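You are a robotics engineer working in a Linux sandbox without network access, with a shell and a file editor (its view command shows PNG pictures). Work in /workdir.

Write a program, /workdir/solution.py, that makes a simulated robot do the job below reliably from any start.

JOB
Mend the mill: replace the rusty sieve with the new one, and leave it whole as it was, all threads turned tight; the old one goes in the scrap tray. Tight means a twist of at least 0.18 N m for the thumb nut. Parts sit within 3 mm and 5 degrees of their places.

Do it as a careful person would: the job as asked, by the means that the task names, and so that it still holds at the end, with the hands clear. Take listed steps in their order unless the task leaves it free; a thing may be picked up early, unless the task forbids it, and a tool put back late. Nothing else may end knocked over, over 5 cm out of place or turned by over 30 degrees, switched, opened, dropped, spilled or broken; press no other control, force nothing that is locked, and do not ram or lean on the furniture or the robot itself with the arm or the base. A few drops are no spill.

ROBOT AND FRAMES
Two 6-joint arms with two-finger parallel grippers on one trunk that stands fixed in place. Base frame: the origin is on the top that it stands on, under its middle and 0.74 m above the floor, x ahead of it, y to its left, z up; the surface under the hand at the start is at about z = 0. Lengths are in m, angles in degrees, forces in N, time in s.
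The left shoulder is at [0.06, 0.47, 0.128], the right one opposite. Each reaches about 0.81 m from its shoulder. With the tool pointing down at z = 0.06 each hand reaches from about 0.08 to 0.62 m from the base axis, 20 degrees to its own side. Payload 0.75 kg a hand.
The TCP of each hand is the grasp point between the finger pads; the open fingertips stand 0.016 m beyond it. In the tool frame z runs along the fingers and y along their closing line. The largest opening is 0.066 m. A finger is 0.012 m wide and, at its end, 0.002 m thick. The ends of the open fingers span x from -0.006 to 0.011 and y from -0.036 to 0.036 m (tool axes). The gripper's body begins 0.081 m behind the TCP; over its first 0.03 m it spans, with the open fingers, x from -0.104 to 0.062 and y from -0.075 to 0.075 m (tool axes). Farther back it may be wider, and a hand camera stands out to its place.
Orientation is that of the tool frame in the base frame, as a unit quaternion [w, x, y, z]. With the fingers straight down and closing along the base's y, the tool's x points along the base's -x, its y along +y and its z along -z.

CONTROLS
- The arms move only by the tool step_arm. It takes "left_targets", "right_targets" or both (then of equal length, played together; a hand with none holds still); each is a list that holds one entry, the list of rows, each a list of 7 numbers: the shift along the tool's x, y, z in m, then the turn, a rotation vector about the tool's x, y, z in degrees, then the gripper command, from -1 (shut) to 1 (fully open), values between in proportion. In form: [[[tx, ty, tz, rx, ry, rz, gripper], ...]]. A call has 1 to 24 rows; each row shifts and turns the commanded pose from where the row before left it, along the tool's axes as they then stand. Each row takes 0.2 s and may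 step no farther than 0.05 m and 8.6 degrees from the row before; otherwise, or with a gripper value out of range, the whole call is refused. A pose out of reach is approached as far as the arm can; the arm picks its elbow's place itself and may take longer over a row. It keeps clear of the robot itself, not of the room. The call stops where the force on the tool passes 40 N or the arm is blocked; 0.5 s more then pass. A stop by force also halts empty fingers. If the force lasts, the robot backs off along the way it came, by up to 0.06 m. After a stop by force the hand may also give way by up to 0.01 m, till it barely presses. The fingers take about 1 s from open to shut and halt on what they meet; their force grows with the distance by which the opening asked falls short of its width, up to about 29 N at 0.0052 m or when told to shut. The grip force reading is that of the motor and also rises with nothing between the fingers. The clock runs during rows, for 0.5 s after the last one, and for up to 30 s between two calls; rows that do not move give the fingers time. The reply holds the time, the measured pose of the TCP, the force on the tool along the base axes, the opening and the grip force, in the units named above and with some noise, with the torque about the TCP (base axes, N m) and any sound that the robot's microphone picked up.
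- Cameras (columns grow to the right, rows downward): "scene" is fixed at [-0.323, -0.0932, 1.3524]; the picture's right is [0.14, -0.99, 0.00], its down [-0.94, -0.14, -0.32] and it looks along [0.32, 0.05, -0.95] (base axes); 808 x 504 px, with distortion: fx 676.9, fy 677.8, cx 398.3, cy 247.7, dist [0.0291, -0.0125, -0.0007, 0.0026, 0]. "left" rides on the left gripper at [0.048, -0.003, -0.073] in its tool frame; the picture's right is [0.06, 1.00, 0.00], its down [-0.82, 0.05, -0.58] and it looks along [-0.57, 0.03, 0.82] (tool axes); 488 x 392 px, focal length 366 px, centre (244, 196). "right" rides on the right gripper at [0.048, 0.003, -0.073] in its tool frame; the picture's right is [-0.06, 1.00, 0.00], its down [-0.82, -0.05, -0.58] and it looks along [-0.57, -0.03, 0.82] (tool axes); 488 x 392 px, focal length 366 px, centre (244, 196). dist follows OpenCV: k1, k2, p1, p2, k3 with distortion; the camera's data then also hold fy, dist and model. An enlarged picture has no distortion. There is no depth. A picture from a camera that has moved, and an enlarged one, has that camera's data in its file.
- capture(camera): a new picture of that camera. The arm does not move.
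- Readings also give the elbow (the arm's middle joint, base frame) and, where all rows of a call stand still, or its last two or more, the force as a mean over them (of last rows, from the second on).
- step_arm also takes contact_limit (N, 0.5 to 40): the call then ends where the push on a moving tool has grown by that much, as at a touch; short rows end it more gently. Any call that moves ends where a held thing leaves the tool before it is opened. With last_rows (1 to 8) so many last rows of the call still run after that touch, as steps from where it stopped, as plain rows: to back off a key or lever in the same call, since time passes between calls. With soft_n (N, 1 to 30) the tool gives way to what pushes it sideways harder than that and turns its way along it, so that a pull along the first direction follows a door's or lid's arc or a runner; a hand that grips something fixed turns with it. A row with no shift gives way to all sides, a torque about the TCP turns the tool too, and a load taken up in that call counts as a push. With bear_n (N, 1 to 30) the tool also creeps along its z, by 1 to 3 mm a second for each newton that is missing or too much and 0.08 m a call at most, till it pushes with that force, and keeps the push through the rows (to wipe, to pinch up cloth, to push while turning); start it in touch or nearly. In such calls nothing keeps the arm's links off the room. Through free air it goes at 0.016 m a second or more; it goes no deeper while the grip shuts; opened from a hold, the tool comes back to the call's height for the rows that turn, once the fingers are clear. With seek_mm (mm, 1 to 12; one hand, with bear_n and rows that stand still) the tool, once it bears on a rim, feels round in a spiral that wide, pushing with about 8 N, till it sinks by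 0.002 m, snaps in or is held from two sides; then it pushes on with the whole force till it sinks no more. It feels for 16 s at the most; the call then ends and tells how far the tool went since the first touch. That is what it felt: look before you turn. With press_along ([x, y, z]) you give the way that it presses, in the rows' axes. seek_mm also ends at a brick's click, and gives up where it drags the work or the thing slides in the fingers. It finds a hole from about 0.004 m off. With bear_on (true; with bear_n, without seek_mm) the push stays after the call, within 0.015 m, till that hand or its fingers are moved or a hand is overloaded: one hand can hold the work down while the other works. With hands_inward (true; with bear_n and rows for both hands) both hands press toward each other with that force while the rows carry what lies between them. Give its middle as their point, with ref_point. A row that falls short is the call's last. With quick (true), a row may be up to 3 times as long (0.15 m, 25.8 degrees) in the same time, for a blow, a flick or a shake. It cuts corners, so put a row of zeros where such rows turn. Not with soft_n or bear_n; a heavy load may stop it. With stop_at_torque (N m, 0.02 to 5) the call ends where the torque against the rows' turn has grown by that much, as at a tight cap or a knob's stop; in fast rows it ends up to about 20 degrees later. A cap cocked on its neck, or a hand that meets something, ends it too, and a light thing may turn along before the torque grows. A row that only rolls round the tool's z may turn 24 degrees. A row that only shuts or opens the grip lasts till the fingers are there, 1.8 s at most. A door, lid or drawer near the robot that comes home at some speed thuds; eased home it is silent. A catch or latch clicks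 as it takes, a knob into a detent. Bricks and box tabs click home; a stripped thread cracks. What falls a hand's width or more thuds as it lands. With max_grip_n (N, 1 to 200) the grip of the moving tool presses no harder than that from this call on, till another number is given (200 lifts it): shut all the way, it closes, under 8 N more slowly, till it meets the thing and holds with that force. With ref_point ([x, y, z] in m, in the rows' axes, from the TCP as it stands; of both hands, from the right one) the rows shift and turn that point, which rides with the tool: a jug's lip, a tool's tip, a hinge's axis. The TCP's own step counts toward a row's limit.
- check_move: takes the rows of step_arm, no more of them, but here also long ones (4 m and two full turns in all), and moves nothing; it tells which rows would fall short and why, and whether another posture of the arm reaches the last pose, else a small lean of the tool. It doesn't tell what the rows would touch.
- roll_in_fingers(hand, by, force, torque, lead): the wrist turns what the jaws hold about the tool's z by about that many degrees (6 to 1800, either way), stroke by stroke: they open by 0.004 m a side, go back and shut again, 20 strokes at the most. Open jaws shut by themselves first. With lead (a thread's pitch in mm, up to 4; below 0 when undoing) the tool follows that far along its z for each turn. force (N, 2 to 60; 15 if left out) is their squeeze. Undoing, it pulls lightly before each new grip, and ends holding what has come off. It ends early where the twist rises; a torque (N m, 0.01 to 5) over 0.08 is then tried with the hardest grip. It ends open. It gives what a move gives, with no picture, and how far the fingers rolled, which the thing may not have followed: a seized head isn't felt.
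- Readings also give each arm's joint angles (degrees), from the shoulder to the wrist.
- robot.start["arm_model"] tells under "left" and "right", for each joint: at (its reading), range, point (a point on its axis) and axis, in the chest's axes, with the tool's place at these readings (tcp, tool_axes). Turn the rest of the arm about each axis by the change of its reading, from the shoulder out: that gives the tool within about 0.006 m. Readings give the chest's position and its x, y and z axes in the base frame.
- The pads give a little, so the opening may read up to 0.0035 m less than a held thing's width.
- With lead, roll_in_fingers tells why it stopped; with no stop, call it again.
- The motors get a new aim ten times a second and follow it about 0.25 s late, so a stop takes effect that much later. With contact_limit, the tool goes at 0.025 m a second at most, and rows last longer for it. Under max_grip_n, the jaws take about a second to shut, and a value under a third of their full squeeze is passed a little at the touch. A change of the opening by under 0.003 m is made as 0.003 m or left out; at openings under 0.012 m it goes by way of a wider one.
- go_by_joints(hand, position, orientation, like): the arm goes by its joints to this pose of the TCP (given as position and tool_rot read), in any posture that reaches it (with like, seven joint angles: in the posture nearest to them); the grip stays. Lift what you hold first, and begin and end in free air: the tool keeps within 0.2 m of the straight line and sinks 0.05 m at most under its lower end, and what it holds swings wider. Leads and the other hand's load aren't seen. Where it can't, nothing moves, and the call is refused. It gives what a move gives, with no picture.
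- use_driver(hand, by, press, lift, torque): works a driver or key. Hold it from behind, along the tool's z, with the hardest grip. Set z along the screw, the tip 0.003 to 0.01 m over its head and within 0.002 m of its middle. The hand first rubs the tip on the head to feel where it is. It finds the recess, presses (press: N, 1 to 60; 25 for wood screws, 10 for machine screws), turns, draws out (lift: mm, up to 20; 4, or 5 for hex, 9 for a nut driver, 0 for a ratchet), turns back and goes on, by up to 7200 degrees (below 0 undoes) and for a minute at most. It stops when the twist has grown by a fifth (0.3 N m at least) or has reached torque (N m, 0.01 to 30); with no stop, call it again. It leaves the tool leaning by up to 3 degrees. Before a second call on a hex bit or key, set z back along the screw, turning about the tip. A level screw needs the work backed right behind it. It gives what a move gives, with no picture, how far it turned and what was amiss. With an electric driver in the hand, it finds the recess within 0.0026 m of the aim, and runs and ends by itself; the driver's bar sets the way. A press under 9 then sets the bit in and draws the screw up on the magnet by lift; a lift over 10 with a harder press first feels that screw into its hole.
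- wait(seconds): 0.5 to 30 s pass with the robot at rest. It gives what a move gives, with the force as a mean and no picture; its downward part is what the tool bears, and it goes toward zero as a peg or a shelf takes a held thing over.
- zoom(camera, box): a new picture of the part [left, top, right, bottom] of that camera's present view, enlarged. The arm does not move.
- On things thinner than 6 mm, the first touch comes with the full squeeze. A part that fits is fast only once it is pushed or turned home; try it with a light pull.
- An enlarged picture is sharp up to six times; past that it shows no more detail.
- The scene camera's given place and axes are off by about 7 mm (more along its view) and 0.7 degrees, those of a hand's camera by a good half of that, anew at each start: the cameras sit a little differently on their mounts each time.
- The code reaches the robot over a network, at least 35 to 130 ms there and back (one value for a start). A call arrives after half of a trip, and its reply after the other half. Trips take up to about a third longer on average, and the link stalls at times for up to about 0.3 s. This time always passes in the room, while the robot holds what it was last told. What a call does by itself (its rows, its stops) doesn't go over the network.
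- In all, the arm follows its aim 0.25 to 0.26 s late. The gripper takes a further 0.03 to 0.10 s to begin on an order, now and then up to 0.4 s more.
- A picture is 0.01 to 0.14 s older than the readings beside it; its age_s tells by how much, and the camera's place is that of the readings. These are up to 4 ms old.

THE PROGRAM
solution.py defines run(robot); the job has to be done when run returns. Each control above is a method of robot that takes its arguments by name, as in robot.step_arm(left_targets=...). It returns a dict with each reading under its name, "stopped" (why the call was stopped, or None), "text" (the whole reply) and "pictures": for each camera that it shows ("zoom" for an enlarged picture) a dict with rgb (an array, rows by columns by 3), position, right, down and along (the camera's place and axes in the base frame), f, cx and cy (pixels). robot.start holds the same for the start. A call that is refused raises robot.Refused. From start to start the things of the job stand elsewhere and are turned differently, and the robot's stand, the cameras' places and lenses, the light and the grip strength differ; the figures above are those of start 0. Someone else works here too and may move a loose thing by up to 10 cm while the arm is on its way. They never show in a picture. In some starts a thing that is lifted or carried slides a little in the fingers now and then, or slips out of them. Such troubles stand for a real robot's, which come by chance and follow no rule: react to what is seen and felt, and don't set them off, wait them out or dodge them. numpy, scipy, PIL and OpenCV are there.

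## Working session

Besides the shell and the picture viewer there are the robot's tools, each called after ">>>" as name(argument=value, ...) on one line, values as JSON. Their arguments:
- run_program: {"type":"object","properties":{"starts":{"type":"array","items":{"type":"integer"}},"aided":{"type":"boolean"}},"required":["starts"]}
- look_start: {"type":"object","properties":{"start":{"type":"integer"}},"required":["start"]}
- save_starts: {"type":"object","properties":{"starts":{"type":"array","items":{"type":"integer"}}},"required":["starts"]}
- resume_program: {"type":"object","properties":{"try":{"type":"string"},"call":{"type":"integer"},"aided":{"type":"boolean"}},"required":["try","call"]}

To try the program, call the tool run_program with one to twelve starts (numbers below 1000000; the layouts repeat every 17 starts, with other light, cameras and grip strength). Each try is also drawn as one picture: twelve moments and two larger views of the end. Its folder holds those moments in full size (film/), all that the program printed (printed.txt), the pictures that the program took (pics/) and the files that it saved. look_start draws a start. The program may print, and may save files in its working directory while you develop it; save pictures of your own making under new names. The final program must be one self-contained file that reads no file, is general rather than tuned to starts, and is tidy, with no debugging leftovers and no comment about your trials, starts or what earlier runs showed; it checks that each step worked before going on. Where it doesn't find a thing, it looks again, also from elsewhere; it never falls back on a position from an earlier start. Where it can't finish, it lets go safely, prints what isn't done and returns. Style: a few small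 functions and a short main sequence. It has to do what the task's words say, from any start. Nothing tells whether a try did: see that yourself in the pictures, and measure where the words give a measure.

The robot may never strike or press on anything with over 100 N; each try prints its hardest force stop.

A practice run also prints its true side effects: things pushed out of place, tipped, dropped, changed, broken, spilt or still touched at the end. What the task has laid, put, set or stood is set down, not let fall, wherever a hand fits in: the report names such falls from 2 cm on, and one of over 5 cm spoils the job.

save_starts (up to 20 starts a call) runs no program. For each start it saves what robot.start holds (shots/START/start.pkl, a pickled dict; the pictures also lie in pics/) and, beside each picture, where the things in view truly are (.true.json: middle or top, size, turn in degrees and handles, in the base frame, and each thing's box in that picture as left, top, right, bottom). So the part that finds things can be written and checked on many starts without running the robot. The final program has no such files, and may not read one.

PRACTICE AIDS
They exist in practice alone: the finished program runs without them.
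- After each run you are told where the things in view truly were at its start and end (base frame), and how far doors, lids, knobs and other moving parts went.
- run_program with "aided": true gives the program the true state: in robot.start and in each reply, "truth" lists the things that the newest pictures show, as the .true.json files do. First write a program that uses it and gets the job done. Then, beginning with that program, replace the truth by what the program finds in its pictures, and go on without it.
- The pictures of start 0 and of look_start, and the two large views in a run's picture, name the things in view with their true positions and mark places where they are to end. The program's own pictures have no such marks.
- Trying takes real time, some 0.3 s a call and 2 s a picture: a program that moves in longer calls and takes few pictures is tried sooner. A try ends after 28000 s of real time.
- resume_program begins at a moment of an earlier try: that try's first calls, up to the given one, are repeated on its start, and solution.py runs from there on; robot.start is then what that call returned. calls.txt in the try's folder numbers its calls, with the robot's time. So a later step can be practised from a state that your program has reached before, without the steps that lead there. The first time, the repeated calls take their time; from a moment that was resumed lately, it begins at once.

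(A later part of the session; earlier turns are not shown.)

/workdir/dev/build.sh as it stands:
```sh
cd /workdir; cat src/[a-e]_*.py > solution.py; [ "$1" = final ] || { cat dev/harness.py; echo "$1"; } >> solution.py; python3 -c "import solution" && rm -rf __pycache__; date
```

```bash
cd /workdir && sed -n 315,460p src/e_steps.py; cat dev/harness.py
```

```text
    if bench.threaded:
        arm.sink(low, axes)
        let_go(arm)
        raise Failed(f"the mill comes up with the {part.name}")


def check_hold(arm):
    """Measure how the part sits in the fingers; it may have slid down in them."""
    part, view = arm.held, arm.look()
    foot, axes = arm.place + arm.axes @ arm.held_place, arm.axes @ arm.held_axes
    fits = [fit_thing(view, part, foot - slide * UP, axes, rise=0.003, lean=4) for slide in (0, 0.005, 0.01)]
    fit = fits[0] if fits[0].quality > 0.7 else best_of(fits)
    if fit.quality < part.quality or tilt(fit.axes.T @ axes) > (3 if part is NUT else 5):
        raise Failed(f"the {part.name} has shifted in the fingers")
    face = fit.place + part.face * fit.axes[:, 2]
    arm.held_place = arm.axes.T @ (face - arm.place) - part.face * arm.held_axes[:, 2]


def set_down(bench, arm, foot, lean):
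    """Stand the held part on a level place. A hand that leans far does so toward the table's end."""
    part = arm.held
    heading = arm.heading_for(foot) if abs(lean) < 20 else -90 * arm.side * np.sign(lean)
    axes = attitude(heading, lean)
    goal = foot - axes @ arm.held_place
    arm.travel(goal + 0.06 * UP, heading, lean)
    bench.places[part] = foot
    arm.sink(goal, axes, beyond=0.005)
    let_go(arm)


def slip_on(bench, arm, heading):
    """Lower the held part over the post till it sits."""
    part, axes = arm.held, attitude(heading, arm.lean)
    arm.travel(bench.places[MILL] - axes @ arm.held_place + (POST_TOP + 0.03) * UP, heading)
    check_hold(arm)
    if not mill_stands(bench, arm):
        raise Failed("the mill is not where it was")
    entry = POST_TOP - part.hollow
    for count in range(12):
        goal = bench.places[MILL] - axes @ arm.held_place + 0.001 * np.sqrt(count) * toward(137.5 * count)
        arm.settle(goal + (entry + 0.004) * UP, axes)
        arm.sink(goal + (entry - 0.004) * UP, axes)
        if arm.push < 15:
            arm.sink(goal + rest_level(part) * UP, axes, beyond=0.004)
        if abs(arm.place[2] - goal[2] - rest_level(part)) < 0.004:
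            return
        arm.rise(goal[2] + entry + 0.01 - arm.place[2])
        check_hold(arm)
    raise Failed(f"the {part.name} does not go down the post")


def aim_crank(bench, arm, foot, heading):
    """Turn the crank on the post till its knob points as it did at first."""
    for _ in range(3):
        error = wrap(knob_bearing(arm, foot) - bench.knob_home)
        if abs(error) < 2.5:
            return
        take_hold(bench, arm, CRANK, foot, heading)
        arm.roll(error)
        heading = arm.heading
        let_go(arm)


# ---------------------------------------------------------------- the nut

TIGHT = 0.38  # N m as read, which includes the wrist's friction


def meet_nut(bench, arm, heading, level):
    """Bring the open fingers round the nut, which is about that high; tell how high it is."""
    if abs(arm.heading - heading) > 10 or span(arm.place - bench.places[MILL]) > 0.01:
        mill = locate(bench, arm, MILL)
        arm.jaws(NUT.width + 0.014)
        arm.travel(grip_place(NUT, mill + level * UP, heading) + 0.03 * UP, heading)
    nut = fit_part(arm.look(), NUT, bench.places[MILL] + level * UP)
    if nut.quality < NUT.quality:
        raise Failed("the thumb nut is not on the post")
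    if tilt(nut.axes) > 4 and nut.place[2] > bench.places[MILL][2] + NUT.seat + 0.004:
        bench.threaded = False
        raise Failed("the thumb nut sits cocked on the post")
    top = nut.place + NUT.top * nut.axes[:, 2]
    bench.places[MILL] = top * FLAT + bench.places[MILL] * UP
    goal = grip_place(NUT, top - NUT.top * UP, heading)
    if span(goal - arm.place) > 0.0013 or abs(goal[2] - arm.place[2]) > 0.003:
        arm.settle(goal, attitude(heading))
        arm.relax()
    return top[2] - NUT.top - bench.places[MILL][2]


def stroke(arm, work):
    """Grip the nut, do the work on it, open and roll back."""
    start = arm.heading
    grip(arm, NUT)
    outcome = work()
    arm.relax()
    arm.jaws(NUT.width + 0.014)
    arm.roll(arm.heading - start)
    return outcome


def unscrew(bench, arm):
    """Turn the nut left till it is at the post's end and rises no more."""
    def work():
        arm.bear(0.009)
        arm.roll(arm.heading - last, stop_at_torque=0.15 if is_high else 2)

    levels = [NUT.seat + 0.003]
    first, last = arm.headings(bench.places[MILL])
    for _ in range(26):
        levels.append(meet_nut(bench, arm, first, levels[-1]))
        is_high = levels[-1] > POST_TOP - 0.004
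        if is_high and len(levels) > 4 and levels[-1] - levels[-4] < 0.0009:
            bench.threaded = False
            arm.rise(0.025)
            return
        stroke(arm, work)
    raise Failed("the thumb nut does not come off")


def turn_home(arm, last):
    """Turn the nut right, bearing on it so that the mill stays put; tell whether it got tight."""
    arm.bear(0.011)
    arm.roll(arm.heading - last, step=12, stop_at_torque=0.15)
    for _ in range(int((arm.heading - last) / 4)):
        arm.bear(0.013)
        arm.roll(4)
        if arm.twist > TIGHT:
            return True
    return False


def tighten(bench, arm):
    """Screw down the nut that the hand has set on the post."""
    arm.held, bench.threaded, levels = None, True, [rest_level(NUT)]
    last, first = arm.headings(bench.places[MILL])
    while not stroke(arm, lambda: turn_home(arm, last)):
        levels.append(meet_nut(bench, arm, first, levels[-1]))
        if len(levels) > 5 and levels[-1] > levels[-6] - 0.001:
            raise Failed("the thumb nut does not take the thread")
    arm.rise(0.025)


# ---------------------------------------------------------------- mishaps

LOW = 0.025  # a part whose middle is lower than this lies on the table
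APPROACHES = [(0, 36), (0, 0), (20, 0), (-20, 0)]  # to a fallen part: the turn aside and the greatest lean


# ======== harness
import pickle, traceback, functools, inspect
np.set_printoptions(precision=1, suppress=True, linewidth=250)
LOG=[]; STATE=dict(t=0,n=0,depth=0,truth=None,tag='')
def fmt(x):
    if isinstance(x,Thing): return x.name
    if isinstance(x,Arm): return x.name
    if isinstance(x,(Bench,View)) or callable(x): return ''
    if isinstance(x,Fit): return 'Fit(%s tilt %.1f q %.2f seen %.2f)'%(x.place*1e3,tilt(x.axes),x.quality,x.seen)
    if isinstance(x,np.ndarray): return str(x*1e3) if x.shape==(3,) else ''
    if isinstance(x,Body): return [k.name for k,b in BODIES.items() if b is x][0]
    if isinstance(x,tuple): return ' '.join(map(fmt,x))
    if isinstance(x,float): return '%.4g'%x
    return str(x)
def say(*a): print('%6.1f #%d'%(STATE['t'],STATE['n']),'. '*STATE['depth']+' '.join(str(x) for x in a if str(x)))
def traced(f,enter=True,extra=None):
    @functools.wraps(f)
    def g(*a,**k):
        head=f.__name__+' '+' '.join(s for s in map(fmt,a) if s); old=STATE['tag']
        if enter: say('>',head); STATE['tag']=head
        STATE['depth']+=1
        try: r=f(*a,**k)
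        except Failed as e:
            if not getattr(e,'told',0): e.told=1; say('FAILED',e)
            raise
        finally: STATE['depth']-=1; STATE['tag']=old
        if r is not None or not enter or extra: say('<',head,'=',fmt(r),extra(r,*a) if extra else '')
        return r
    return g
TN={'mill':'food mill bowl','crank':'paddle crank'}
def true_of(r,view,thing,*a):
    LOG[-1].setdefault('fits',[]).append((thing.name,r and (r.place,r.axes,r.quality)))
    t={t['name']:t for t in STATE['truth'] or []}.get(TN.get(thing.name,thing.name))
    return 'pic %d'%(len(LOG)-1)+(' true %s yaw %s tilt %s'%(np.int32(np.round(np.r_[t['centre'][:2],t['foot_top_z'][0]]*1e3)),t['yaw'],t['tilt']) if t else '')
for _n in 'locate survey mill_stands handle_bearing knob_bearing pick set_down slip_on unscrew tighten get_ready free_spot stands_at take_apart scrap_sieve tray_wall put_on fit_crank fit_nut back_off retrieve measure_fallen stand_up aim_crank map_room'.split():
    if _n in globals(): globals()[_n]=traced(globals()[_n])
meet_nut=traced(meet_nut,False); approach=traced(approach,False)
STEPS=[(n,globals().get(f.__name__,f),*r) for n,f,*r in STEPS]
check_hold=(lambda f:lambda arm:(lambda old,r:say('hold',old*1e3,'->',arm.held_place*1e3,'w',arm.width,'tilt',turn_of(arm.axes@arm.held_axes@turn(-bearing((arm.axes@arm.held_axes)[:,0])*UP))) or r)(arm.held_place,f(arm)))(check_hold)
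_fit=fit_thing
def fit_thing(*a,**k): return _fit(*a,**k) if inspect.stack(0)[1].function=='find_in' else traced(_fit,False,true_of)(*a,**k)
find_in=traced(find_in,False,true_of)
Arm.find_camera=traced(Arm.find_camera,False,lambda r,a:fmt(a.camera-a.camera_given))
H=[]
_creep=Arm.creep
def creep(s,goal,*a,**k):
    r=_creep(s,goal,*a,**k); H.append('%.1f,%.1f,%.1f|%.0f,%.0f'%(*((s.place-goal)*1e3),(s.read_place[2]-s.aim_place[2])*1e3,s.push)); return r
Arm.creep=creep
def hist(*a):
    s=' '.join(H); H.clear(); return s
Arm.sink=traced(Arm.sink,False,hist); Arm.rise=traced(Arm.rise,False,hist)
Arm.roll=traced(Arm.roll,False,lambda r,a,*x:'twist %.2f push %.0f w %.4f'%(a.twist,a.push,a.width))
_look=Arm.look
def look(s,*a,**k):
    v=_look(s,*a,**k); LOG[-1].update(h=s.name,eye=v.eye,axes=v.axes,p=s.place,R=s.axes,w=float(s.width),surveyed=s.surveyed); return v
Arm.look=look
_mf=measure_fallen
def measure_fallen(bench,arm,body,place,*a):
    r=_mf(bench,arm,body,place,*a); th=[k for k,b in BODIES.items() if b is body][0]
    for e in LOG[-4:]: e['body']=(th.name,r,place)
    t=[t for e in LOG[-4:] for t in e['truth'] or [] if t['name']==TN.get(th.name,th.name)]
    say('  pics',len(LOG)-4,'..',t and {k:t[-1][k] for k in ('centre','yaw','tilt')})
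    return r
DEBUG=dict(on=0,b=None)
def peek(arm,tag):
    if DEBUG['on'] and PEEK:
        old,STATE['tag']=STATE['tag'],tag; arm.look(); DEBUG['b'].scene(square(arm.place*[1.1,1.1,0]+[.03,0,0],0.17)); STATE['tag']=old
        t=[t for e in LOG[-2:] for t in e['truth'] or [] if t['name']==TN.get(DEBUG['on'].name,DEBUG['on'].name)]
        say('  peek',tag,len(LOG)-2,'w',arm.width,t and {k:t[-1][k] for k in ('centre','yaw','tilt')})
def wrapped(f,before=None,after=None):
    def g(*a,**k):
        before and before(*a); r=f(*a,**k); after and after(*a); return r
    return g
stand_up=wrapped(stand_up,lambda b,a,p,*x:DEBUG.update(on=p,b=b),lambda *a:DEBUG.update(on=0))
Arm.rise=wrapped(Arm.rise,lambda a,*x:peek(a,'prerise'))
Arm.sink=wrapped(Arm.sink,lambda a,*x:a.held and peek(a,'presink'),lambda a,*x:a.held and peek(a,'sunk'))
set_down=wrapped(set_down,lambda b,a,*x:peek(a,'lifted'))
back_off=wrapped(back_off,lambda b:DEBUG.update(on=0))
_ls=np.linalg.lstsq
def lstsq(A,b,**k):
    r=_ls(A,b,**k)
    if A.shape[1]>8: STATE['res']=np.std(A@r[0]-b),A.shape[0],(A@r[0]-b)[-8:-3]
    return r
np.linalg.lstsq=lstsq
survey=wrapped(survey,None,lambda b,a:say('SURVEY',a.name,np.degrees(a.offsets),'res %.2f n %d %s'%STATE['res']))
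PEEK=0
DROP=dict(left=None,open=0,done=set(),width=0)
_pick=pick
def pick(bench,arm,part):
    key=part.name,bench.is_mounted(part); DROP['left']=None
    if key not in DROP['done'] and RNG.random()<CHANCE.get(key,0):
        DROP.update(left=RNG.uniform(*RANGE),arm=arm,out=key[1],mill=bench.places[MILL]); say('PLAN DROP',key,DROP['left'])
    DROP['done'].add(key)
    return _pick(bench,arm,part)
def inject(k):
    arm=DROP.get('arm')
    if not arm or not arm.held or arm.name+'_targets' not in k: return
    p,R=arm.aim_place,arm.aim_axes
    for row in k[arm.name+'_targets'][0]:
        if DROP['left'] is not None:
            p,R=p+R@row[:3],R@turn(row[3:6]); d=span(p-DROP['mill'])
            if (d>DROP['left']-0.02 if DROP['out'] else d<DROP['left']+0.02): DROP.update(left=None,open=1); say('INJECTED DROP',arm.held.name,'%.3f'%d)
        if DROP['open']: row[6]=(arm.held_width+0.01)/0.033-1
DEG={}; DEGRADE=[]
def degrade(c,p):
    d=DEG[c]; im=p['rgb'].astype(np.float32); y,r=d.get('y',0),d.get('r',0)
    if d.get('blur'): im=cv2.GaussianBlur(im,(0,0),d['blur'])
    im=(im+12)*d.get('g',1)*np.exp(np.array([r,0,-y])-(r-y)/3)-12+np.random.normal(0,d.get('n',0),im.shape)
    p['rgb']=np.uint8(np.clip(np.round(im),0,255))
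class Spy:
    def __init__(s,robot):
        s.r=robot; s.start=robot.start; s.Refused=robot.Refused
        if DEGRADE:
            g=np.random.default_rng(SEED+int(abs(robot.start['left_position'][1])*1e4))
            for c in ('scene','left','right'): DEG[c]=DEGRADE[g.integers(len(DEGRADE))]; degrade(c,s.start['pictures'][c])
            DEG['zoom']=DEG['scene']; print('DEGRADE',DEG['scene'],DEG['left'],DEG['right'])
    def __getattr__(s,n):
        def call(**k):
            if n=='step_arm': inject(k)
            r=getattr(s.r,n)(**k); STATE['n']+=1
            if DROP['open']:
                DROP['open']=0; r=s.r.step_arm(**{DROP['arm'].name+'_targets':[[[0]*6+[-1]]]}); STATE['n']+=1
            STATE['t']=r.get('time_s',STATE['t'])
            for c,p in (r.get('pictures') or {}).items():
                if DEGRADE: degrade(c,p)
                STATE['truth']=r.get('truth'); LOG.append(dict(tag=STATE['tag'],h='scene',pic=p,eye=np.array(p['position']),axes=np.array([p[k] for k in ('right','down','along')]).T,truth=r.get('truth'),n=STATE['n']))
            if n not in ('capture','zoom'):
                x=[l[:170] for l in r['text'].split('\n') if not l.lstrip().startswith(('left','right','chest','time_s','stops so')) and 'joints allow' not in l]
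                if x: say('NOTE',x)
            return r
        return call
THINGS={t.name:t for t in (MILL,TRAY,*BODIES)}
class Dump(pickle.Pickler):
    def persistent_id(s,o): return o.name if isinstance(o,Thing) else 'robot' if isinstance(o,Spy) else o.__name__ if o is Bench or o is Arm else None
class Load(pickle.Unpickler):
    def persistent_load(s,k): return dict(THINGS,robot=STATE['spy'],Bench=Bench,Arm=Arm)[k]
def snapshot(bench):
    with open('state_%d.pkl'%STATE['n'],'wb') as f: Dump(f).dump((bench,bench.robot.start,STATE['n'],STATE['step']))
_attempt=attempt
def attempt(bench,*steps):
    STATE['step']=([f for _,f in STEPS]+[back_off]).index(steps[-1]); snapshot(bench); say('ATTEMPT',STATE['step'],len(steps))
    STATE['tries']=STATE.get('tries',0)+(len(steps)>1)
    if STATE['tries']>MAXTRIES or len(LOG)>MAXPICS or STATE['step']>LASTSTEP: raise SystemExit
    return _attempt(bench,*steps)
_run=run
def run(robot):
    global RNG
    spy=STATE['spy']=Spy(robot); RNG=np.random.default_rng(SEED+int(abs(robot.start['left_position'][1])*1e4))
    try:
        if RESUME:
            import glob
            st=robot.start; S=[(Load(open(f,'rb')).load(),f) for f in glob.glob(RESUME)]
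            (bench,spy.start,STATE['n'],k),f=min(S,key=lambda s:sum(np.abs(a.read_place-st[a.name+'_position']).sum() for a in s[0][0].arms)); say('RESUMED',f); FIX(bench)
            for a in bench.arms:
                if np.abs(a.read_place-st[a.name+'_position']).sum()>0.002: a.note(st); a.aim_place,a.aim_axes,a.grip=a.read_place,a.read_axes,float(np.clip(a.width/0.033-1,-1,1))
            for _,step in STEPS[k:]:
                if not any(attempt(bench,recover,step) for _ in range(8)): break
        else: _run(spy)
        say('END')
    except SystemExit: say('CUT SHORT')
    except Exception: say('CRASH',traceback.format_exc()[-700:])
    finally: pickle.dump(LOG,open('log.pkl','wb')); print(' '*3000)
FIX=lambda b:0
CHANCE,SEED,RESUME,MAXTRIES,MAXPICS,LASTSTEP={},0,None,7,260,9
RANGE=(0.03,0.17)
EXILE=0
def exile(bench):
    """have the carrier take the parts to its own side, so that they have to be passed back"""
    for part in (NUT,COLLAR,CRANK):
        if not bench.is_mounted(part): continue
        if part is NUT and bench.threaded: unscrew(bench,bench.fitter)
        arm=bench.carrier; spot=free_spot(bench,arm,part,0.3 if part is CRANK else 0.55); pick(bench,arm,part); set_down(bench,arm,spot,arm.lean); bench.states[part]=ON_TABLE
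_ta=STEPS[1][1]
def take_apart_or_exile(bench): (exile if EXILE and bench.carrier is not bench.fitter and span(bench.places[MILL]-[0.171,0.022,0])>0.011 else _ta)(bench)
STEPS[1]=STEPS[1][0],take_apart_or_exile
Arm.jaws=wrapped(Arm.jaws,None,lambda a,w:w==0 and DEBUG['on'] and say('GRIP',a.width))
```

```bash
cd /workdir && cat src/c_things.py; grep -h "INJECTED\|Mishap\|< approach\|CRASH\|CUT\|ATTEMPT 2" runs/063_*206*/printed.txt runs/063_*212*/printed.txt runs/063_*218*/printed.txt | cut -c1-200 | head -40; ls runs | tail -14
```

```text
# ---------------------------------------------------------------- things

def is_table(grey, yellow, red):
    return (yellow > 0.22) & (yellow < 0.62) & (red > -0.06) & (red < 0.2) & (grey > 70)


def is_steel(grey, yellow, red):
    return (yellow < 0.25) & (abs(red) < 0.13) & (grey > 80)


def is_brass(grey, yellow, red):
    return (yellow + red > 0.72) & (red < 0.5 * yellow)


def is_rust(grey, yellow, red):
    return (red > 0.18) & (red < 0.65) & (red > 0.6 * yellow)


def is_black(grey, yellow, red):
    return (grey < 100) & (yellow < 0.2) & (abs(red) < 0.12)


def is_blue(grey, yellow, red):
    return (red < -0.09) & (yellow < 0.05)


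def is_red(grey, yellow, red):
    return red > 0.45 + 0.7 * np.maximum(yellow, 0)


def is_ground(grey, yellow, red):
    return is_table(grey, yellow, red) | is_blue(grey, yellow, red)


def morph(image, operation, size):
    disc = cv2.getStructuringElement(cv2.MORPH_ELLIPSE, (size, size))
    return cv2.morphologyEx(np.float32(image), operation, disc)


def perforated(colour):
    """A test for sheet of this colour with small holes in it, on a plan with millimetre cells."""
    def test(grey, yellow, red):
        dips = morph(np.log(grey + 1) + red, cv2.MORPH_BLACKHAT, 9)
        dips = dips > np.maximum(0.17, 0.4 * morph(dips, cv2.MORPH_DILATE, 5))
        _, labels, boxes, _ = cv2.connectedComponentsWithStats(np.uint8(dips))
        holes = ((boxes[:, 2:4].max(axis=1) < 9) & (boxes[:, 4] > 2))[labels]
        holes &= cv2.blur(np.float32(colour(grey, yellow, red)), (9, 9)) > 0.4
        return morph(holes, cv2.MORPH_CLOSE, 19) > 0

    return test


def is_knurled(grey, yellow, red):
    """A test for a lump that is dark on the ground, or black and ribbed, on a plan with millimetre cells."""
    ground = morph(grey * is_table(grey, yellow, red), cv2.MORPH_CLOSE, 45)
    ribbed = morph(np.log(grey + 1) + red, cv2.MORPH_GRADIENT, 3) > 0.1
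    black = (grey < 42) | (ribbed & (grey < 120) & (yellow < 0.15) & (red < 0.12))
    black = morph(morph(cv2.medianBlur(np.uint8(black), 5), cv2.MORPH_CLOSE, 11), cv2.MORPH_OPEN, 13)
    return (black > 0) | (morph((grey < 0.62 * ground) & (red < 0.2), cv2.MORPH_OPEN, 5) > 0)


def is_polished(grey, yellow, red):
    """A test for brass with its highlights and reflections, on a plan with millimetre cells."""
    brass = is_brass(grey, yellow, red) | ((yellow > 0.55) & (yellow + red > 1.05))
    brass, blue = morph(brass, cv2.MORPH_OPEN, 3), is_blue(grey, yellow, red)
    in_tray = morph(blue, cv2.MORPH_CLOSE, 31) * ~blue * ((grey < 110) | (yellow > 0.25))
    return morph(brass + in_tray * morph(brass, cv2.MORPH_DILATE, 17), cv2.MORPH_CLOSE, 13) > 0


def is_bowl(grey, yellow, red):
    return ((yellow < 0.27) & (red > -0.07) & (grey > 60)) | is_rust(grey, yellow, red)


@dataclass(frozen=True, eq=False)
class Thing:
    """A round thing. It is found by its face, a level disc, and gripped below its top."""
    name: str
    colour: Callable
    radius: float
    face: float
    outline: np.ndarray = None
    width: float = 0.0
    top: float = 0.0
    depth: float = 0.0
    seat: float = 0.0  # height of its foot in the mill
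    hollow: float = 0.0  # how far the post goes in before it meets the bore
    apart: float = 0.5  # share of the ground that shows round its face
    yaws: tuple = (0,)
    quality: float = 0.5  # of a fit that counts as the thing
    faintness: float = 0.0  # how much less will do where it is known to be
    girth: float = 0.057  # radius of its widest round part


def hub(radius, level):
    return np.vstack([circle(radius, level, count=64), circle(0.0055, level, count=24)])


def sieve(name, colour):
    outline = np.vstack([circle(0.0563, 0.004, count=240), hub(0.0105, 0.0245)])
    return Thing(name, colour, 0.0563, 0.004, outline, width=0.021, top=0.024, depth=0.014,
                 seat=0.036, quality=0.55, faintness=0.12)


POST_TOP, TRAY_FLOOR = 0.091, 0.004
HANDLE_LEVEL, HANDLE_END = 0.075, 0.21
MILL = Thing("mill", is_bowl, 0.0962, 0.084,
             np.vstack([circle(0.0962, 0.084, count=120), circle(0.0904, 0.0842, count=120),
                        circle(0.0588, 0.0361, DARKER)]), quality=0.45)
TRAY = Thing("scrap tray", is_blue, 0.081, 0.02)
NUT = Thing("thumb nut", is_black, 0.016, 0.019, circle(0.01605, 0.019, count=144, lobes=0.00057),
            width=0.0315, top=0.019, depth=0.014, seat=0.082, yaws=(0, 10, 20), quality=0.6, girth=0.017)
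BOSS = Thing("underside of the nut", is_black, 0.01, 0.016, circle(0.01, 0.016), quality=0.7)
COLLAR = Thing("brass collar", is_brass, 0.012, 0.012, hub(0.01195, 0.012),
               width=0.024, top=0.012, depth=0.008, seat=0.070, girth=0.013)
CRANK = Thing("crank", is_steel, 0.016, 0.032, hub(0.016, 0.032), width=0.032, top=0.032, depth=0.009,
              seat=0.038, hollow=0.022, apart=0.15, quality=0.62, faintness=0.14, girth=0.03)
OLD_SIEVE = sieve("rusty sieve", is_rust)
NEW_SIEVE = sieve("new sieve", is_steel)
SIEVES = OLD_SIEVE, NEW_SIEVE


@dataclass
class Body:
    """The round piece of a part by which it is found and gripped when it has fallen."""
    colour: Callable
    area: float  # as seen from most sides
    level: float  # height of its gripped middle over the part's foot
    profile: list  # radii, each with its height over that middle
    depth: float = 0.005  # how far past the middle the fingertips go
    swing: float = 40  # how far the hand may lean to stand the part up
    one_way_up: bool = False


KNOB = [(0.0058, -0.0227), (0.0092, -0.0154), (0.0109, 0.0042), (0.0075, 0.013)]
BODIES = {
    CRANK: Body(is_red, 0.0005, 0.084, KNOB, depth=0.008, swing=10, one_way_up=True),
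    NUT: Body(is_knurled, 0.0008, 0.012, [(0.01, -0.012), (0.016, -0.006), (0.016, 0.007)], one_way_up=True),
    COLLAR: Body(is_polished, 0.00045, 0.006, [(0.012, -0.006), (0.012, 0.006)], depth=0.0035),
    OLD_SIEVE: Body(perforated(is_rust), 0.006, 0.017, [(0.0461, -0.013)]),
    NEW_SIEVE: Body(perforated(is_steel), 0.006, 0.017, [(0.0461, -0.013)]),
}


 335.8 #309 . . INJECTED DROP thumb nut 0.168
Mishap: the thumb nut slipped from the fingers.
 393.2 #356 . . . INJECTED DROP brass collar 0.141
Mishap: the brass collar slipped from the fingers.
 504.6 #454 . . < approach left thumb nut [244.8 214.5  12.3] [-46.6  42.7 998. ] None = 74.82 -1.665 -1.665
Mishap: the brass collar lies under the mill.
Mishap: the brass collar lies under the mill.
Mishap: the brass collar lies under the mill.
Mishap: the brass collar lies under the mill.
 809.3 #728 CUT SHORT
 374.3 #319 . . INJECTED DROP brass collar 0.151
Mishap: the brass collar slipped from the fingers.
Mishap: the brass collar lies under the mill.
Mishap: the brass collar lies under the mill.
Mishap: the brass collar lies under the mill.
Mishap: the brass collar lies under the mill.
Mishap: the brass collar lies under the mill.
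 682.9 #568 CUT SHORT
 284.6 #269 . . INJECTED DROP thumb nut 0.157
Mishap: the thumb nut slipped from the fingers.
 340.7 #318 . . . INJECTED DROP brass collar 0.147
Mishap: the brass collar slipped from the fingers.
Mishap: the thumb nut lies under the mill.
Mishap: the thumb nut lies under the mill.
Mishap: the thumb nut lies under the mill.
Mishap: the thumb nut lies under the mill.
 508.1 #470 CUT SHORT
062_start220
062_start224
063_start204
063_start205
063_start206
063_start209
063_start210
063_start212
063_start214
063_start216
063_start218
063_start219
063_start220
063_start224
```

```bash
cd /workdir && awk 'length>110' src/*.py; sh dev/build.sh final && cp solution.py dev/solution_064.py && rm -rf dev/src_064 && cp -r src dev/src_064 && tail -22 solution.py && grep -n "open(\|pickle\|truth\|harness" solution.py; python3 -m pyflakes solution.py 2>&1 | head
```

```text
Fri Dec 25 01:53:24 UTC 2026

STEPS = [
    ("find the things", get_ready),
    ("take off the thumb nut, the collar and the crank", take_apart),
    ("put the rusty sieve in the scrap tray", scrap_sieve),
    ("put the mill together with the new sieve and tighten the nut", put_together),
]


def persist(bench, step):
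    """Do a step, if need be again after clearing up a mishap; tell whether it worked."""
    return attempt(bench, step) or any(attempt(bench, recover, step) for _ in range(12))


def run(robot):
    bench, undone = Bench(robot), []
    for name, step in STEPS:
        if undone or not persist(bench, step):
            undone.append(name)
    if not any(attempt(bench, back_off) for _ in range(3)):
        undone.append("take the hands away")
    print(f"Not done: {'; '.join(undone)}." if undone else "The mill is mended.")
python3.13: No module named pyflakes
```

>>> run_program(starts=[228,229,230,231,232,233,234,235,236,237,238,239])

```text
start 228: the program ran to its end; ended at 1004 s after 858 calls; force stops 0; side effects: none; picture: runs/064_start228/film.png
truly, at the start (base frame, m): food mill bowl middle [0.19, 0.076, 0.046], turned -101.0 degrees; new sieve middle [0.02, -0.232, 0.012], turned -75.0 degrees; paddle crank middle [0.174, 0.016, 0.088], turned -121.0 degrees; thumb nut middle [0.182, 0.027, 0.091], turned -101.0 degrees; rusty sieve middle [0.182, 0.027, 0.048], turned -101.0 degrees; scrap top [0.207, -0.268, 0.004], turned -94.0 degrees; food mill leaflet middle [0.471, 0.029, 0.133], turned -83.0 degrees; scrap tray middle [0.207, -0.268, 0.011], turned -94.0 degrees
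truly, at the end (base frame, m): food mill bowl middle [0.189, 0.069, 0.046], turned -97.0 degrees; new sieve middle [0.184, 0.02, 0.048], turned -79.0 degrees; paddle crank middle [0.177, 0.009, 0.088], turned -114.0 degrees; brass collar middle [0.184, 0.02, 0.076], turned -98.0 degrees; thumb nut middle [0.184, 0.02, 0.091], turned 73.0 degrees; rusty sieve middle [0.208, -0.266, 0.016], turned -117.0 degrees; scrap top [0.207, -0.268, 0.004], turned -94.0 degrees; canning jar middle [0.51, 0.58, 0.059], turned -101.0 degrees; scrap tray middle [0.207, -0.268, 0.011], turned -94.0 degrees; canning jar middle [0.54, 0.47, 0.059], turned -76.0 degrees
The mill is mended.

start 229: the program ran to its end; ended at 978 s after 834 calls; force stops 0; side effects: none; picture: runs/064_start229/film.png
truly, at the start (base frame, m): food mill bowl middle [0.189, 0.027, 0.046], turned -94.0 degrees; new sieve middle [0.028, -0.201, 0.012], turned -95.0 degrees; paddle crank middle [0.179, -0.034, 0.088], turned -114.0 degrees; thumb nut middle [0.186, -0.022, 0.091], turned -94.0 degrees; rusty sieve middle [0.186, -0.022, 0.048], turned -94.0 degrees; scrap top [0.217, -0.237, 0.004], turned -81.0 degrees; scrap tray middle [0.217, -0.237, 0.011], turned -81.0 degrees; canning jar middle [0.51, 0.58, 0.059], turned -101.0 degrees; canning jar middle [0.54, 0.47, 0.059], turned -76.0 degrees; food mill leaflet middle [0.494, -0.067, 0.133], turned -95.0 degrees
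truly, at the end (base frame, m): food mill bowl middle [0.193, 0.027, 0.046], turned -90.0 degrees; new sieve middle [0.194, -0.023, 0.048], turned -83.0 degrees; paddle crank middle [0.186, -0.034, 0.088], turned -111.0 degrees; brass collar middle [0.194, -0.022, 0.076], turned -19.0 degrees; thumb nut middle [0.194, -0.022, 0.091], turned -56.0 degrees; rusty sieve middle [0.215, -0.235, 0.016], turned -105.0 degrees; scrap top [0.217, -0.237, 0.004], turned -81.0 degrees; canning jar middle [0.51, 0.58, 0.059], turned -101.0 degrees; canning jar middle [0.54, 0.47, 0.059], turned -76.0 degrees; scrap tray middle [0.217, -0.237, 0.011], turned -81.0 degrees
Mishap: the brass collar is not where it was.
The mill is mended.

start 230: the program ran to its end; ended at 1342 s after 1186 calls; force stops 0; side effects: none; picture: runs/064_start230/film.png
truly, at the start (base frame, m): food mill bowl middle [0.18, 0.14, 0.046], turned -83.0 degrees; new sieve middle [0.012, -0.18, 0.012], turned -96.0 degrees; paddle crank middle [0.182, 0.078, 0.088], turned -103.0 degrees; brass collar middle [0.187, 0.091, 0.076], turned -83.0 degrees; thumb nut middle [0.187, 0.091, 0.091], turned -83.0 degrees; rusty sieve middle [0.187, 0.091, 0.048], turned -83.0 degrees; scrap top [0.219, -0.243, 0.004], turned -113.0 degrees; food mill leaflet middle [0.468, 0.115, 0.133], turned -93.0 degrees; scrap tray middle [0.219, -0.243, 0.011], turned -113.0 degrees; canning jar middle [0.54, 0.47, 0.059], turned -76.0 degrees
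truly, at the end (base frame, m): food mill bowl middle [0.179, 0.138, 0.046], turned -84.0 degrees; new sieve middle [0.186, 0.088, 0.048], turned -60.0 degrees; paddle crank middle [0.18, 0.075, 0.088], turned -106.0 degrees; brass collar middle [0.186, 0.088, 0.076], turned -93.0 degrees; thumb nut middle [0.407, 0.49, 0.01], turned -47.0 degrees; rusty sieve middle [0.22, -0.24, 0.016], turned -103.0 degrees; scrap top [0.219, -0.243, 0.004], turned -113.0 degrees; canning jar middle [0.51, 0.58, 0.059], turned -101.0 degrees; canning jar middle [0.545, 0.471, 0.059], turned -77.0 degrees; scrap tray middle [0.219, -0.243, 0.011], turned -113.0 degrees; food mill leaflet middle [0.468, 0.115, 0.133], turned -93.0 degrees
Mishap: the left hand does not get to its place.
Mishap: the left hand does not get to its place.
Mishap: the left hand does not get to its place.
Mishap: the left hand does not get to its place.
Mishap: the left hand does not get to its place.
Mishap: the left hand does not get to its place.
Mishap: the left hand does not get to its place.
Mishap: the left hand does not get to its place.
Mishap: the left hand does not get to its place.
Mishap: the left hand does not get to its place.
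Mishap: the left hand does not get to its place.
Mishap: the left hand does not get to its place.
Mishap: the left hand does not get to its place.
Not done: put the mill together with the new sieve and tighten the nut.

start 231: the program ran to its end; ended at 1016 s after 917 calls; force stops 0; side effects: none; picture: runs/064_start231/film.png
truly, at the start (base frame, m): food mill bowl middle [0.163, 0.092, 0.046], turned -92.0 degrees; new sieve middle [0.005, -0.152, 0.012], turned -91.0 degrees; paddle crank middle [0.156, 0.03, 0.088], turned -112.0 degrees; thumb nut middle [0.163, 0.042, 0.091], turned -92.0 degrees; rusty sieve middle [0.163, 0.042, 0.048], turned -92.0 degrees; scrap top [0.21, -0.209, 0.004], turned -83.0 degrees; food mill leaflet middle [0.448, -0.065, 0.133], turned -97.0 degrees; scrap tray middle [0.21, -0.209, 0.011], turned -83.0 degrees
truly, at the end (base frame, m): food mill bowl middle [0.17, 0.087, 0.046], turned -92.0 degrees; new sieve middle [0.169, 0.038, 0.048], turned -33.0 degrees; paddle crank middle [0.162, 0.025, 0.088], turned -111.0 degrees; brass collar middle [0.17, 0.038, 0.076], turned -104.0 degrees; thumb nut middle [0.169, 0.038, 0.091], turned 29.0 degrees; rusty sieve middle [0.212, -0.208, 0.016], turned -111.0 degrees; scrap top [0.21, -0.209, 0.004], turned -83.0 degrees; canning jar middle [0.54, 0.47, 0.059], turned -76.0 degrees; scrap tray middle [0.21, -0.209, 0.011], turned -83.0 degrees
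Mishap: the crank slipped from the fingers.
The mill is mended.

start 232: the program ran to its end; ended at 1023 s after 891 calls; force stops 0; side effects: none; picture: runs/064_start232/film.png
truly, at the start (base frame, m): food mill bowl middle [0.17, 0.072, 0.046], turned -91.0 degrees; new sieve middle [0.073, -0.208, 0.012], turned -76.0 degrees; paddle crank middle [0.164, 0.01, 0.088], turned -111.0 degrees; thumb nut middle [0.171, 0.022, 0.091], turned -91.0 degrees; rusty sieve middle [0.171, 0.022, 0.048], turned -91.0 degrees; scrap top [0.241, -0.253, 0.004], turned -87.0 degrees; food mill leaflet middle [0.454, 0.032, 0.133], turned -85.0 degrees; scrap tray middle [0.241, -0.253, 0.011], turned -87.0 degrees
truly, at the end (base frame, m): food mill bowl middle [0.166, 0.047, 0.046], turned -82.0 degrees; new sieve middle [0.174, -0.001, 0.048], turned -85.0 degrees; paddle crank middle [0.169, -0.014, 0.088], turned -105.0 degrees; brass collar middle [0.175, -0.001, 0.076], turned -84.0 degrees; thumb nut middle [0.175, -0.001, 0.091], turned 31.0 degrees; rusty sieve middle [0.242, -0.249, 0.016], turned -106.0 degrees; scrap top [0.241, -0.252, 0.004], turned -87.0 degrees; canning jar middle [0.51, 0.58, 0.059], turned -101.0 degrees; canning jar middle [0.54, 0.47, 0.059], turned -76.0 degrees; scrap tray middle [0.241, -0.252, 0.011], turned -87.0 degrees
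The mill is mended.

start 233: the program ran to its end; ended at 926 s after 850 calls; force stops 0; side effects: none; picture: runs/064_start233/film.png
truly, at the start (base frame, m): food mill bowl middle [0.159, 0.111, 0.046], turned -90.0 degrees; new sieve middle [0.116, -0.245, 0.012], turned -119.0 degrees; paddle crank middle [0.153, 0.049, 0.088], turned -110.0 degrees; brass collar middle [0.16, 0.062, 0.076], turned -90.0 degrees; thumb nut middle [0.16, 0.062, 0.091], turned -90.0 degrees; rusty sieve middle [0.16, 0.062, 0.048], turned -90.0 degrees; scrap top [0.326, -0.193, 0.004], turned -96.0 degrees; food mill leaflet middle [0.453, 0.179, 0.133], turned -87.0 degrees; scrap tray middle [0.326, -0.193, 0.011], turned -96.0 degrees; canning jar middle [0.54, 0.47, 0.059], turned -76.0 degrees
truly, at the end (base frame, m): food mill bowl middle [0.161, 0.093, 0.046], turned -89.0 degrees; new sieve middle [0.164, 0.044, 0.048], turned -123.0 degrees; paddle crank middle [0.156, 0.031, 0.088], turned -112.0 degrees; brass collar middle [0.163, 0.044, 0.076], turned -99.0 degrees; thumb nut middle [0.163, 0.044, 0.091], turned -105.0 degrees; rusty sieve middle [0.327, -0.193, 0.016], turned -114.0 degrees; scrap top [0.326, -0.193, 0.004], turned -96.0 degrees; canning jar middle [0.51, 0.58, 0.059], turned -101.0 degrees; canning jar middle [0.54, 0.47, 0.059], turned -76.0 degrees; scrap tray middle [0.326, -0.193, 0.011], turned -96.0 degrees; food mill leaflet middle [0.453, 0.179, 0.133], turned -87.0 degrees
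The mill is mended.

start 234: the program ran to its end; ended at 883 s after 804 calls; force stops 0; side effects: none; picture: runs/064_start234/film.png
truly, at the start (base frame, m): food mill bowl middle [0.216, 0.112, 0.046], turned -80.0 degrees; new sieve middle [0.044, -0.167, 0.012], turned -105.0 degrees; paddle crank middle [0.222, 0.05, 0.088], turned -100.0 degrees; brass collar middle [0.226, 0.064, 0.076], turned -80.0 degrees; thumb nut middle [0.226, 0.064, 0.091], turned -80.0 degrees; rusty sieve middle [0.226, 0.064, 0.048], turned -80.0 degrees; scrap top [0.227, -0.261, 0.004], turned -92.0 degrees; food mill leaflet middle [0.486, 0.159, 0.133], turned -92.0 degrees; scrap tray middle [0.227, -0.261, 0.011], turned -92.0 degrees; canning jar middle [0.54, 0.47, 0.059], turned -76.0 degrees
truly, at the end (base frame, m): food mill bowl middle [0.219, 0.109, 0.046], turned -80.0 degrees; new sieve middle [0.228, 0.061, 0.048], turned -82.0 degrees; paddle crank middle [0.223, 0.047, 0.088], turned -101.0 degrees; brass collar middle [0.227, 0.061, 0.076], turned -94.0 degrees; thumb nut middle [0.228, 0.06, 0.091], turned 41.0 degrees; rusty sieve middle [0.229, -0.26, 0.016], turned -107.0 degrees; scrap top [0.227, -0.261, 0.004], turned -92.0 degrees; canning jar middle [0.51, 0.58, 0.059], turned -101.0 degrees; canning jar middle [0.54, 0.47, 0.059], turned -76.0 degrees; scrap tray middle [0.227, -0.261, 0.011], turned -92.0 degrees; food mill leaflet middle [0.486, 0.159, 0.133], turned -92.0 degrees
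The mill is mended.

start 235: the program ran to its end; ended at 880 s after 760 calls; force stops 0; side effects: none; picture: runs/064_start235/film.png
truly, at the start (base frame, m): food mill bowl middle [0.201, -0.067, 0.046], turned -99.0 degrees; new sieve middle [-0.006, -0.271, 0.012], turned -88.0 degrees; paddle crank middle [0.187, -0.127, 0.088], turned -119.0 degrees; thumb nut middle [0.195, -0.116, 0.091], turned -99.0 degrees; rusty sieve middle [0.195, -0.116, 0.048], turned -99.0 degrees; scrap top [0.225, -0.345, 0.004], turned -70.0 degrees; canning jar middle [0.51, 0.48, 0.059], turned -101.0 degrees; canning jar middle [0.54, 0.37, 0.059], turned -76.0 degrees; scrap tray middle [0.225, -0.345, 0.011], turned -70.0 degrees
truly, at the end (base frame, m): food mill bowl middle [0.204, -0.069, 0.046], turned -96.0 degrees; new sieve middle [0.199, -0.118, 0.048], turned -108.0 degrees; paddle crank middle [0.19, -0.13, 0.088], turned -118.0 degrees; brass collar middle [0.199, -0.119, 0.076], turned -89.0 degrees; thumb nut middle [0.199, -0.118, 0.091], turned -173.0 degrees; rusty sieve middle [0.226, -0.342, 0.016], turned -120.0 degrees; scrap top [0.225, -0.345, 0.004], turned -70.0 degrees; scrap tray middle [0.225, -0.345, 0.011], turned -70.0 degrees; canning jar middle [0.51, 0.48, 0.059], turned -101.0 degrees; canning jar middle [0.54, 0.37, 0.059], turned -76.0 degrees
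The mill is mended.

start 236: the program ran to its end; ended at 950 s after 893 calls; force stops 0; side effects: none; picture: runs/064_start236/film.png
truly, at the start (base frame, m): food mill bowl middle [0.214, 0.11, 0.046], turned -71.0 degrees; new sieve middle [0.027, -0.187, 0.012], turned -108.0 degrees; paddle crank middle [0.229, 0.05, 0.088], turned -91.0 degrees; brass collar middle [0.231, 0.064, 0.076], turned -71.0 degrees; thumb nut middle [0.231, 0.064, 0.091], turned -71.0 degrees; rusty sieve middle [0.231, 0.064, 0.048], turned -71.0 degrees; scrap top [0.237, -0.225, 0.004], turned -97.0 degrees; food mill leaflet middle [0.49, -0.03, 0.133], turned -87.0 degrees; scrap tray middle [0.237, -0.225, 0.011], turned -97.0 degrees; canning jar middle [0.54, 0.47, 0.059], turned -76.0 degrees
truly, at the end (base frame, m): food mill bowl middle [0.216, 0.119, 0.046], turned -66.0 degrees; new sieve middle [0.237, 0.075, 0.048], turned -83.0 degrees; paddle crank middle [0.237, 0.06, 0.088], turned -85.0 degrees; brass collar middle [0.236, 0.075, 0.076], turned -85.0 degrees; thumb nut middle [0.237, 0.074, 0.091], turned 36.0 degrees; rusty sieve middle [0.238, -0.225, 0.016], turned -87.0 degrees; scrap top [0.237, -0.225, 0.004], turned -97.0 degrees; canning jar middle [0.51, 0.58, 0.059], turned -101.0 degrees; canning jar middle [0.54, 0.47, 0.059], turned -76.0 degrees; scrap tray middle [0.237, -0.225, 0.011], turned -97.0 degrees
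Mishap: the crank slipped from the fingers.
The mill is mended.

start 237: the program ran to its end; ended at 1050 s after 918 calls; force stops 0; side effects: none; picture: runs/064_start237/film.png
truly, at the start (base frame, m): food mill bowl middle [0.21, 0.06, 0.046], turned -77.0 degrees; new sieve middle [0.072, -0.261, 0.012], turned -103.0 degrees; paddle crank middle [0.219, -0.002, 0.088], turned -97.0 degrees; thumb nut middle [0.222, 0.012, 0.091], turned -77.0 degrees; rusty sieve middle [0.222, 0.012, 0.048], turned -77.0 degrees; scrap top [0.283, -0.248, 0.004], turned -77.0 degrees; scrap tray middle [0.283, -0.248, 0.011], turned -77.0 degrees; food mill leaflet middle [0.49, 0.147, 0.133], turned -93.0 degrees
truly, at the end (base frame, m): food mill bowl middle [0.209, 0.064, 0.046], turned -74.0 degrees; new sieve middle [0.223, 0.016, 0.048], turned -119.0 degrees; paddle crank middle [0.221, 0.003, 0.088], turned -96.0 degrees; thumb nut middle [0.223, 0.017, 0.091], turned 38.0 degrees; rusty sieve middle [0.283, -0.247, 0.016], turned -110.0 degrees; scrap top [0.283, -0.248, 0.004], turned -77.0 degrees; canning jar middle [0.51, 0.58, 0.059], turned -101.0 degrees; canning jar middle [0.54, 0.47, 0.059], turned -76.0 degrees; scrap tray middle [0.283, -0.248, 0.011], turned -77.0 degrees; food mill leaflet middle [0.49, 0.147, 0.133], turned -93.0 degrees
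The mill is mended.

start 238: the program ran to its end; ended at 923 s after 819 calls; force stops 0; side effects: none; picture: runs/064_start238/film.png
truly, at the start (base frame, m): food mill bowl middle [0.192, 0.122, 0.046], turned -80.0 degrees; new sieve middle [0.018, -0.193, 0.012], turned -113.0 degrees; paddle crank middle [0.198, 0.06, 0.088], turned -100.0 degrees; thumb nut middle [0.202, 0.073, 0.091], turned -80.0 degrees; rusty sieve middle [0.202, 0.073, 0.048], turned -80.0 degrees; scrap top [0.203, -0.269, 0.004], turned -87.0 degrees; food mill leaflet middle [0.493, 0.034, 0.133], turned -88.0 degrees; scrap tray middle [0.203, -0.269, 0.011], turned -87.0 degrees; canning jar middle [0.54, 0.47, 0.059], turned -76.0 degrees
truly, at the end (base frame, m): food mill bowl middle [0.199, 0.114, 0.046], turned -80.0 degrees; new sieve middle [0.208, 0.066, 0.048], turned -84.0 degrees; paddle crank middle [0.204, 0.052, 0.088], turned -99.0 degrees; brass collar middle [0.208, 0.066, 0.076], turned -83.0 degrees; thumb nut middle [0.208, 0.066, 0.091], turned 46.0 degrees; rusty sieve middle [0.201, -0.267, 0.016], turned -101.0 degrees; scrap top [0.203, -0.269, 0.004], turned -87.0 degrees; canning jar middle [0.51, 0.58, 0.059], turned -101.0 degrees; canning jar middle [0.54, 0.47, 0.059], turned -76.0 degrees; scrap tray middle [0.203, -0.269, 0.011], turned -87.0 degrees
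The mill is mended.

start 239: the program ran to its end; ended at 947 s after 792 calls; force stops 0; side effects: none; picture: runs/064_start239/film.png
truly, at the start (base frame, m): food mill bowl middle [0.2, -0.124, 0.046], turned 99.0 degrees; new sieve middle [0.277, 0.17, 0.012], turned 75.0 degrees; paddle crank middle [0.197, -0.062, 0.088], turned 79.0 degrees; thumb nut middle [0.192, -0.076, 0.091], turned 99.0 degrees; rusty sieve middle [0.192, -0.076, 0.048], turned 99.0 degrees; scrap top [0.043, 0.176, 0.004], turned 86.0 degrees; scrap tray middle [0.043, 0.176, 0.011], turned 86.0 degrees
truly, at the end (base frame, m): food mill bowl middle [0.201, -0.118, 0.046], turned 97.0 degrees; new sieve middle [0.193, -0.069, 0.048], turned 51.0 degrees; paddle crank middle [0.199, -0.055, 0.088], turned 78.0 degrees; brass collar middle [0.194, -0.069, 0.076], turned 88.0 degrees; thumb nut middle [0.194, -0.069, 0.091], turned -177.0 degrees; rusty sieve middle [0.04, 0.177, 0.016], turned 119.0 degrees; scrap top [0.043, 0.176, 0.004], turned 85.0 degrees; scrap tray middle [0.043, 0.176, 0.011], turned 85.0 degrees
The mill is mended.
```

```bash
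cd /workdir && ls runs/064_start230/pics | wc -l && ls runs/064_start230/pics | tail -150 | head -8; cat dev/pics.py; sed -n 1,5p runs/064_start230/calls.txt | cut -c1-250
```

```text
506
653_left.json
653_left.png
669_left.json
669_left.png
671_left.json
671_left.png
673_left.json
673_left.png
import glob,cv2,numpy as np,sys
run,lo,hi,cols,w=sys.argv[1],*map(int,sys.argv[2:6]); n=lambda f:int(f.split('/')[-1].split('_')[0])
fs=[f for f in sorted(glob.glob(f'runs/{run}/pics/*.png'),key=n) if lo<=n(f)<=hi]; ims=[]
for f in fs:
    im=cv2.resize(cv2.imread(f),(w,int(w*.8)),interpolation=cv2.INTER_AREA); cv2.putText(im,f.split('/')[-1][:-4],(2,14),0,.5,(0,255,0)); ims.append(im)
while len(ims)%cols: ims.append(0*ims[0])
cv2.imwrite('dev/m.png',np.vstack([np.hstack(ims[i:i+cols]) for i in range(0,len(ims),cols)])); print(len(fs))
1 2.8 s step_arm
2 6.3 s step_arm
3 6.4 s capture
4 6.7 s capture
5 7.0 s zoom
```

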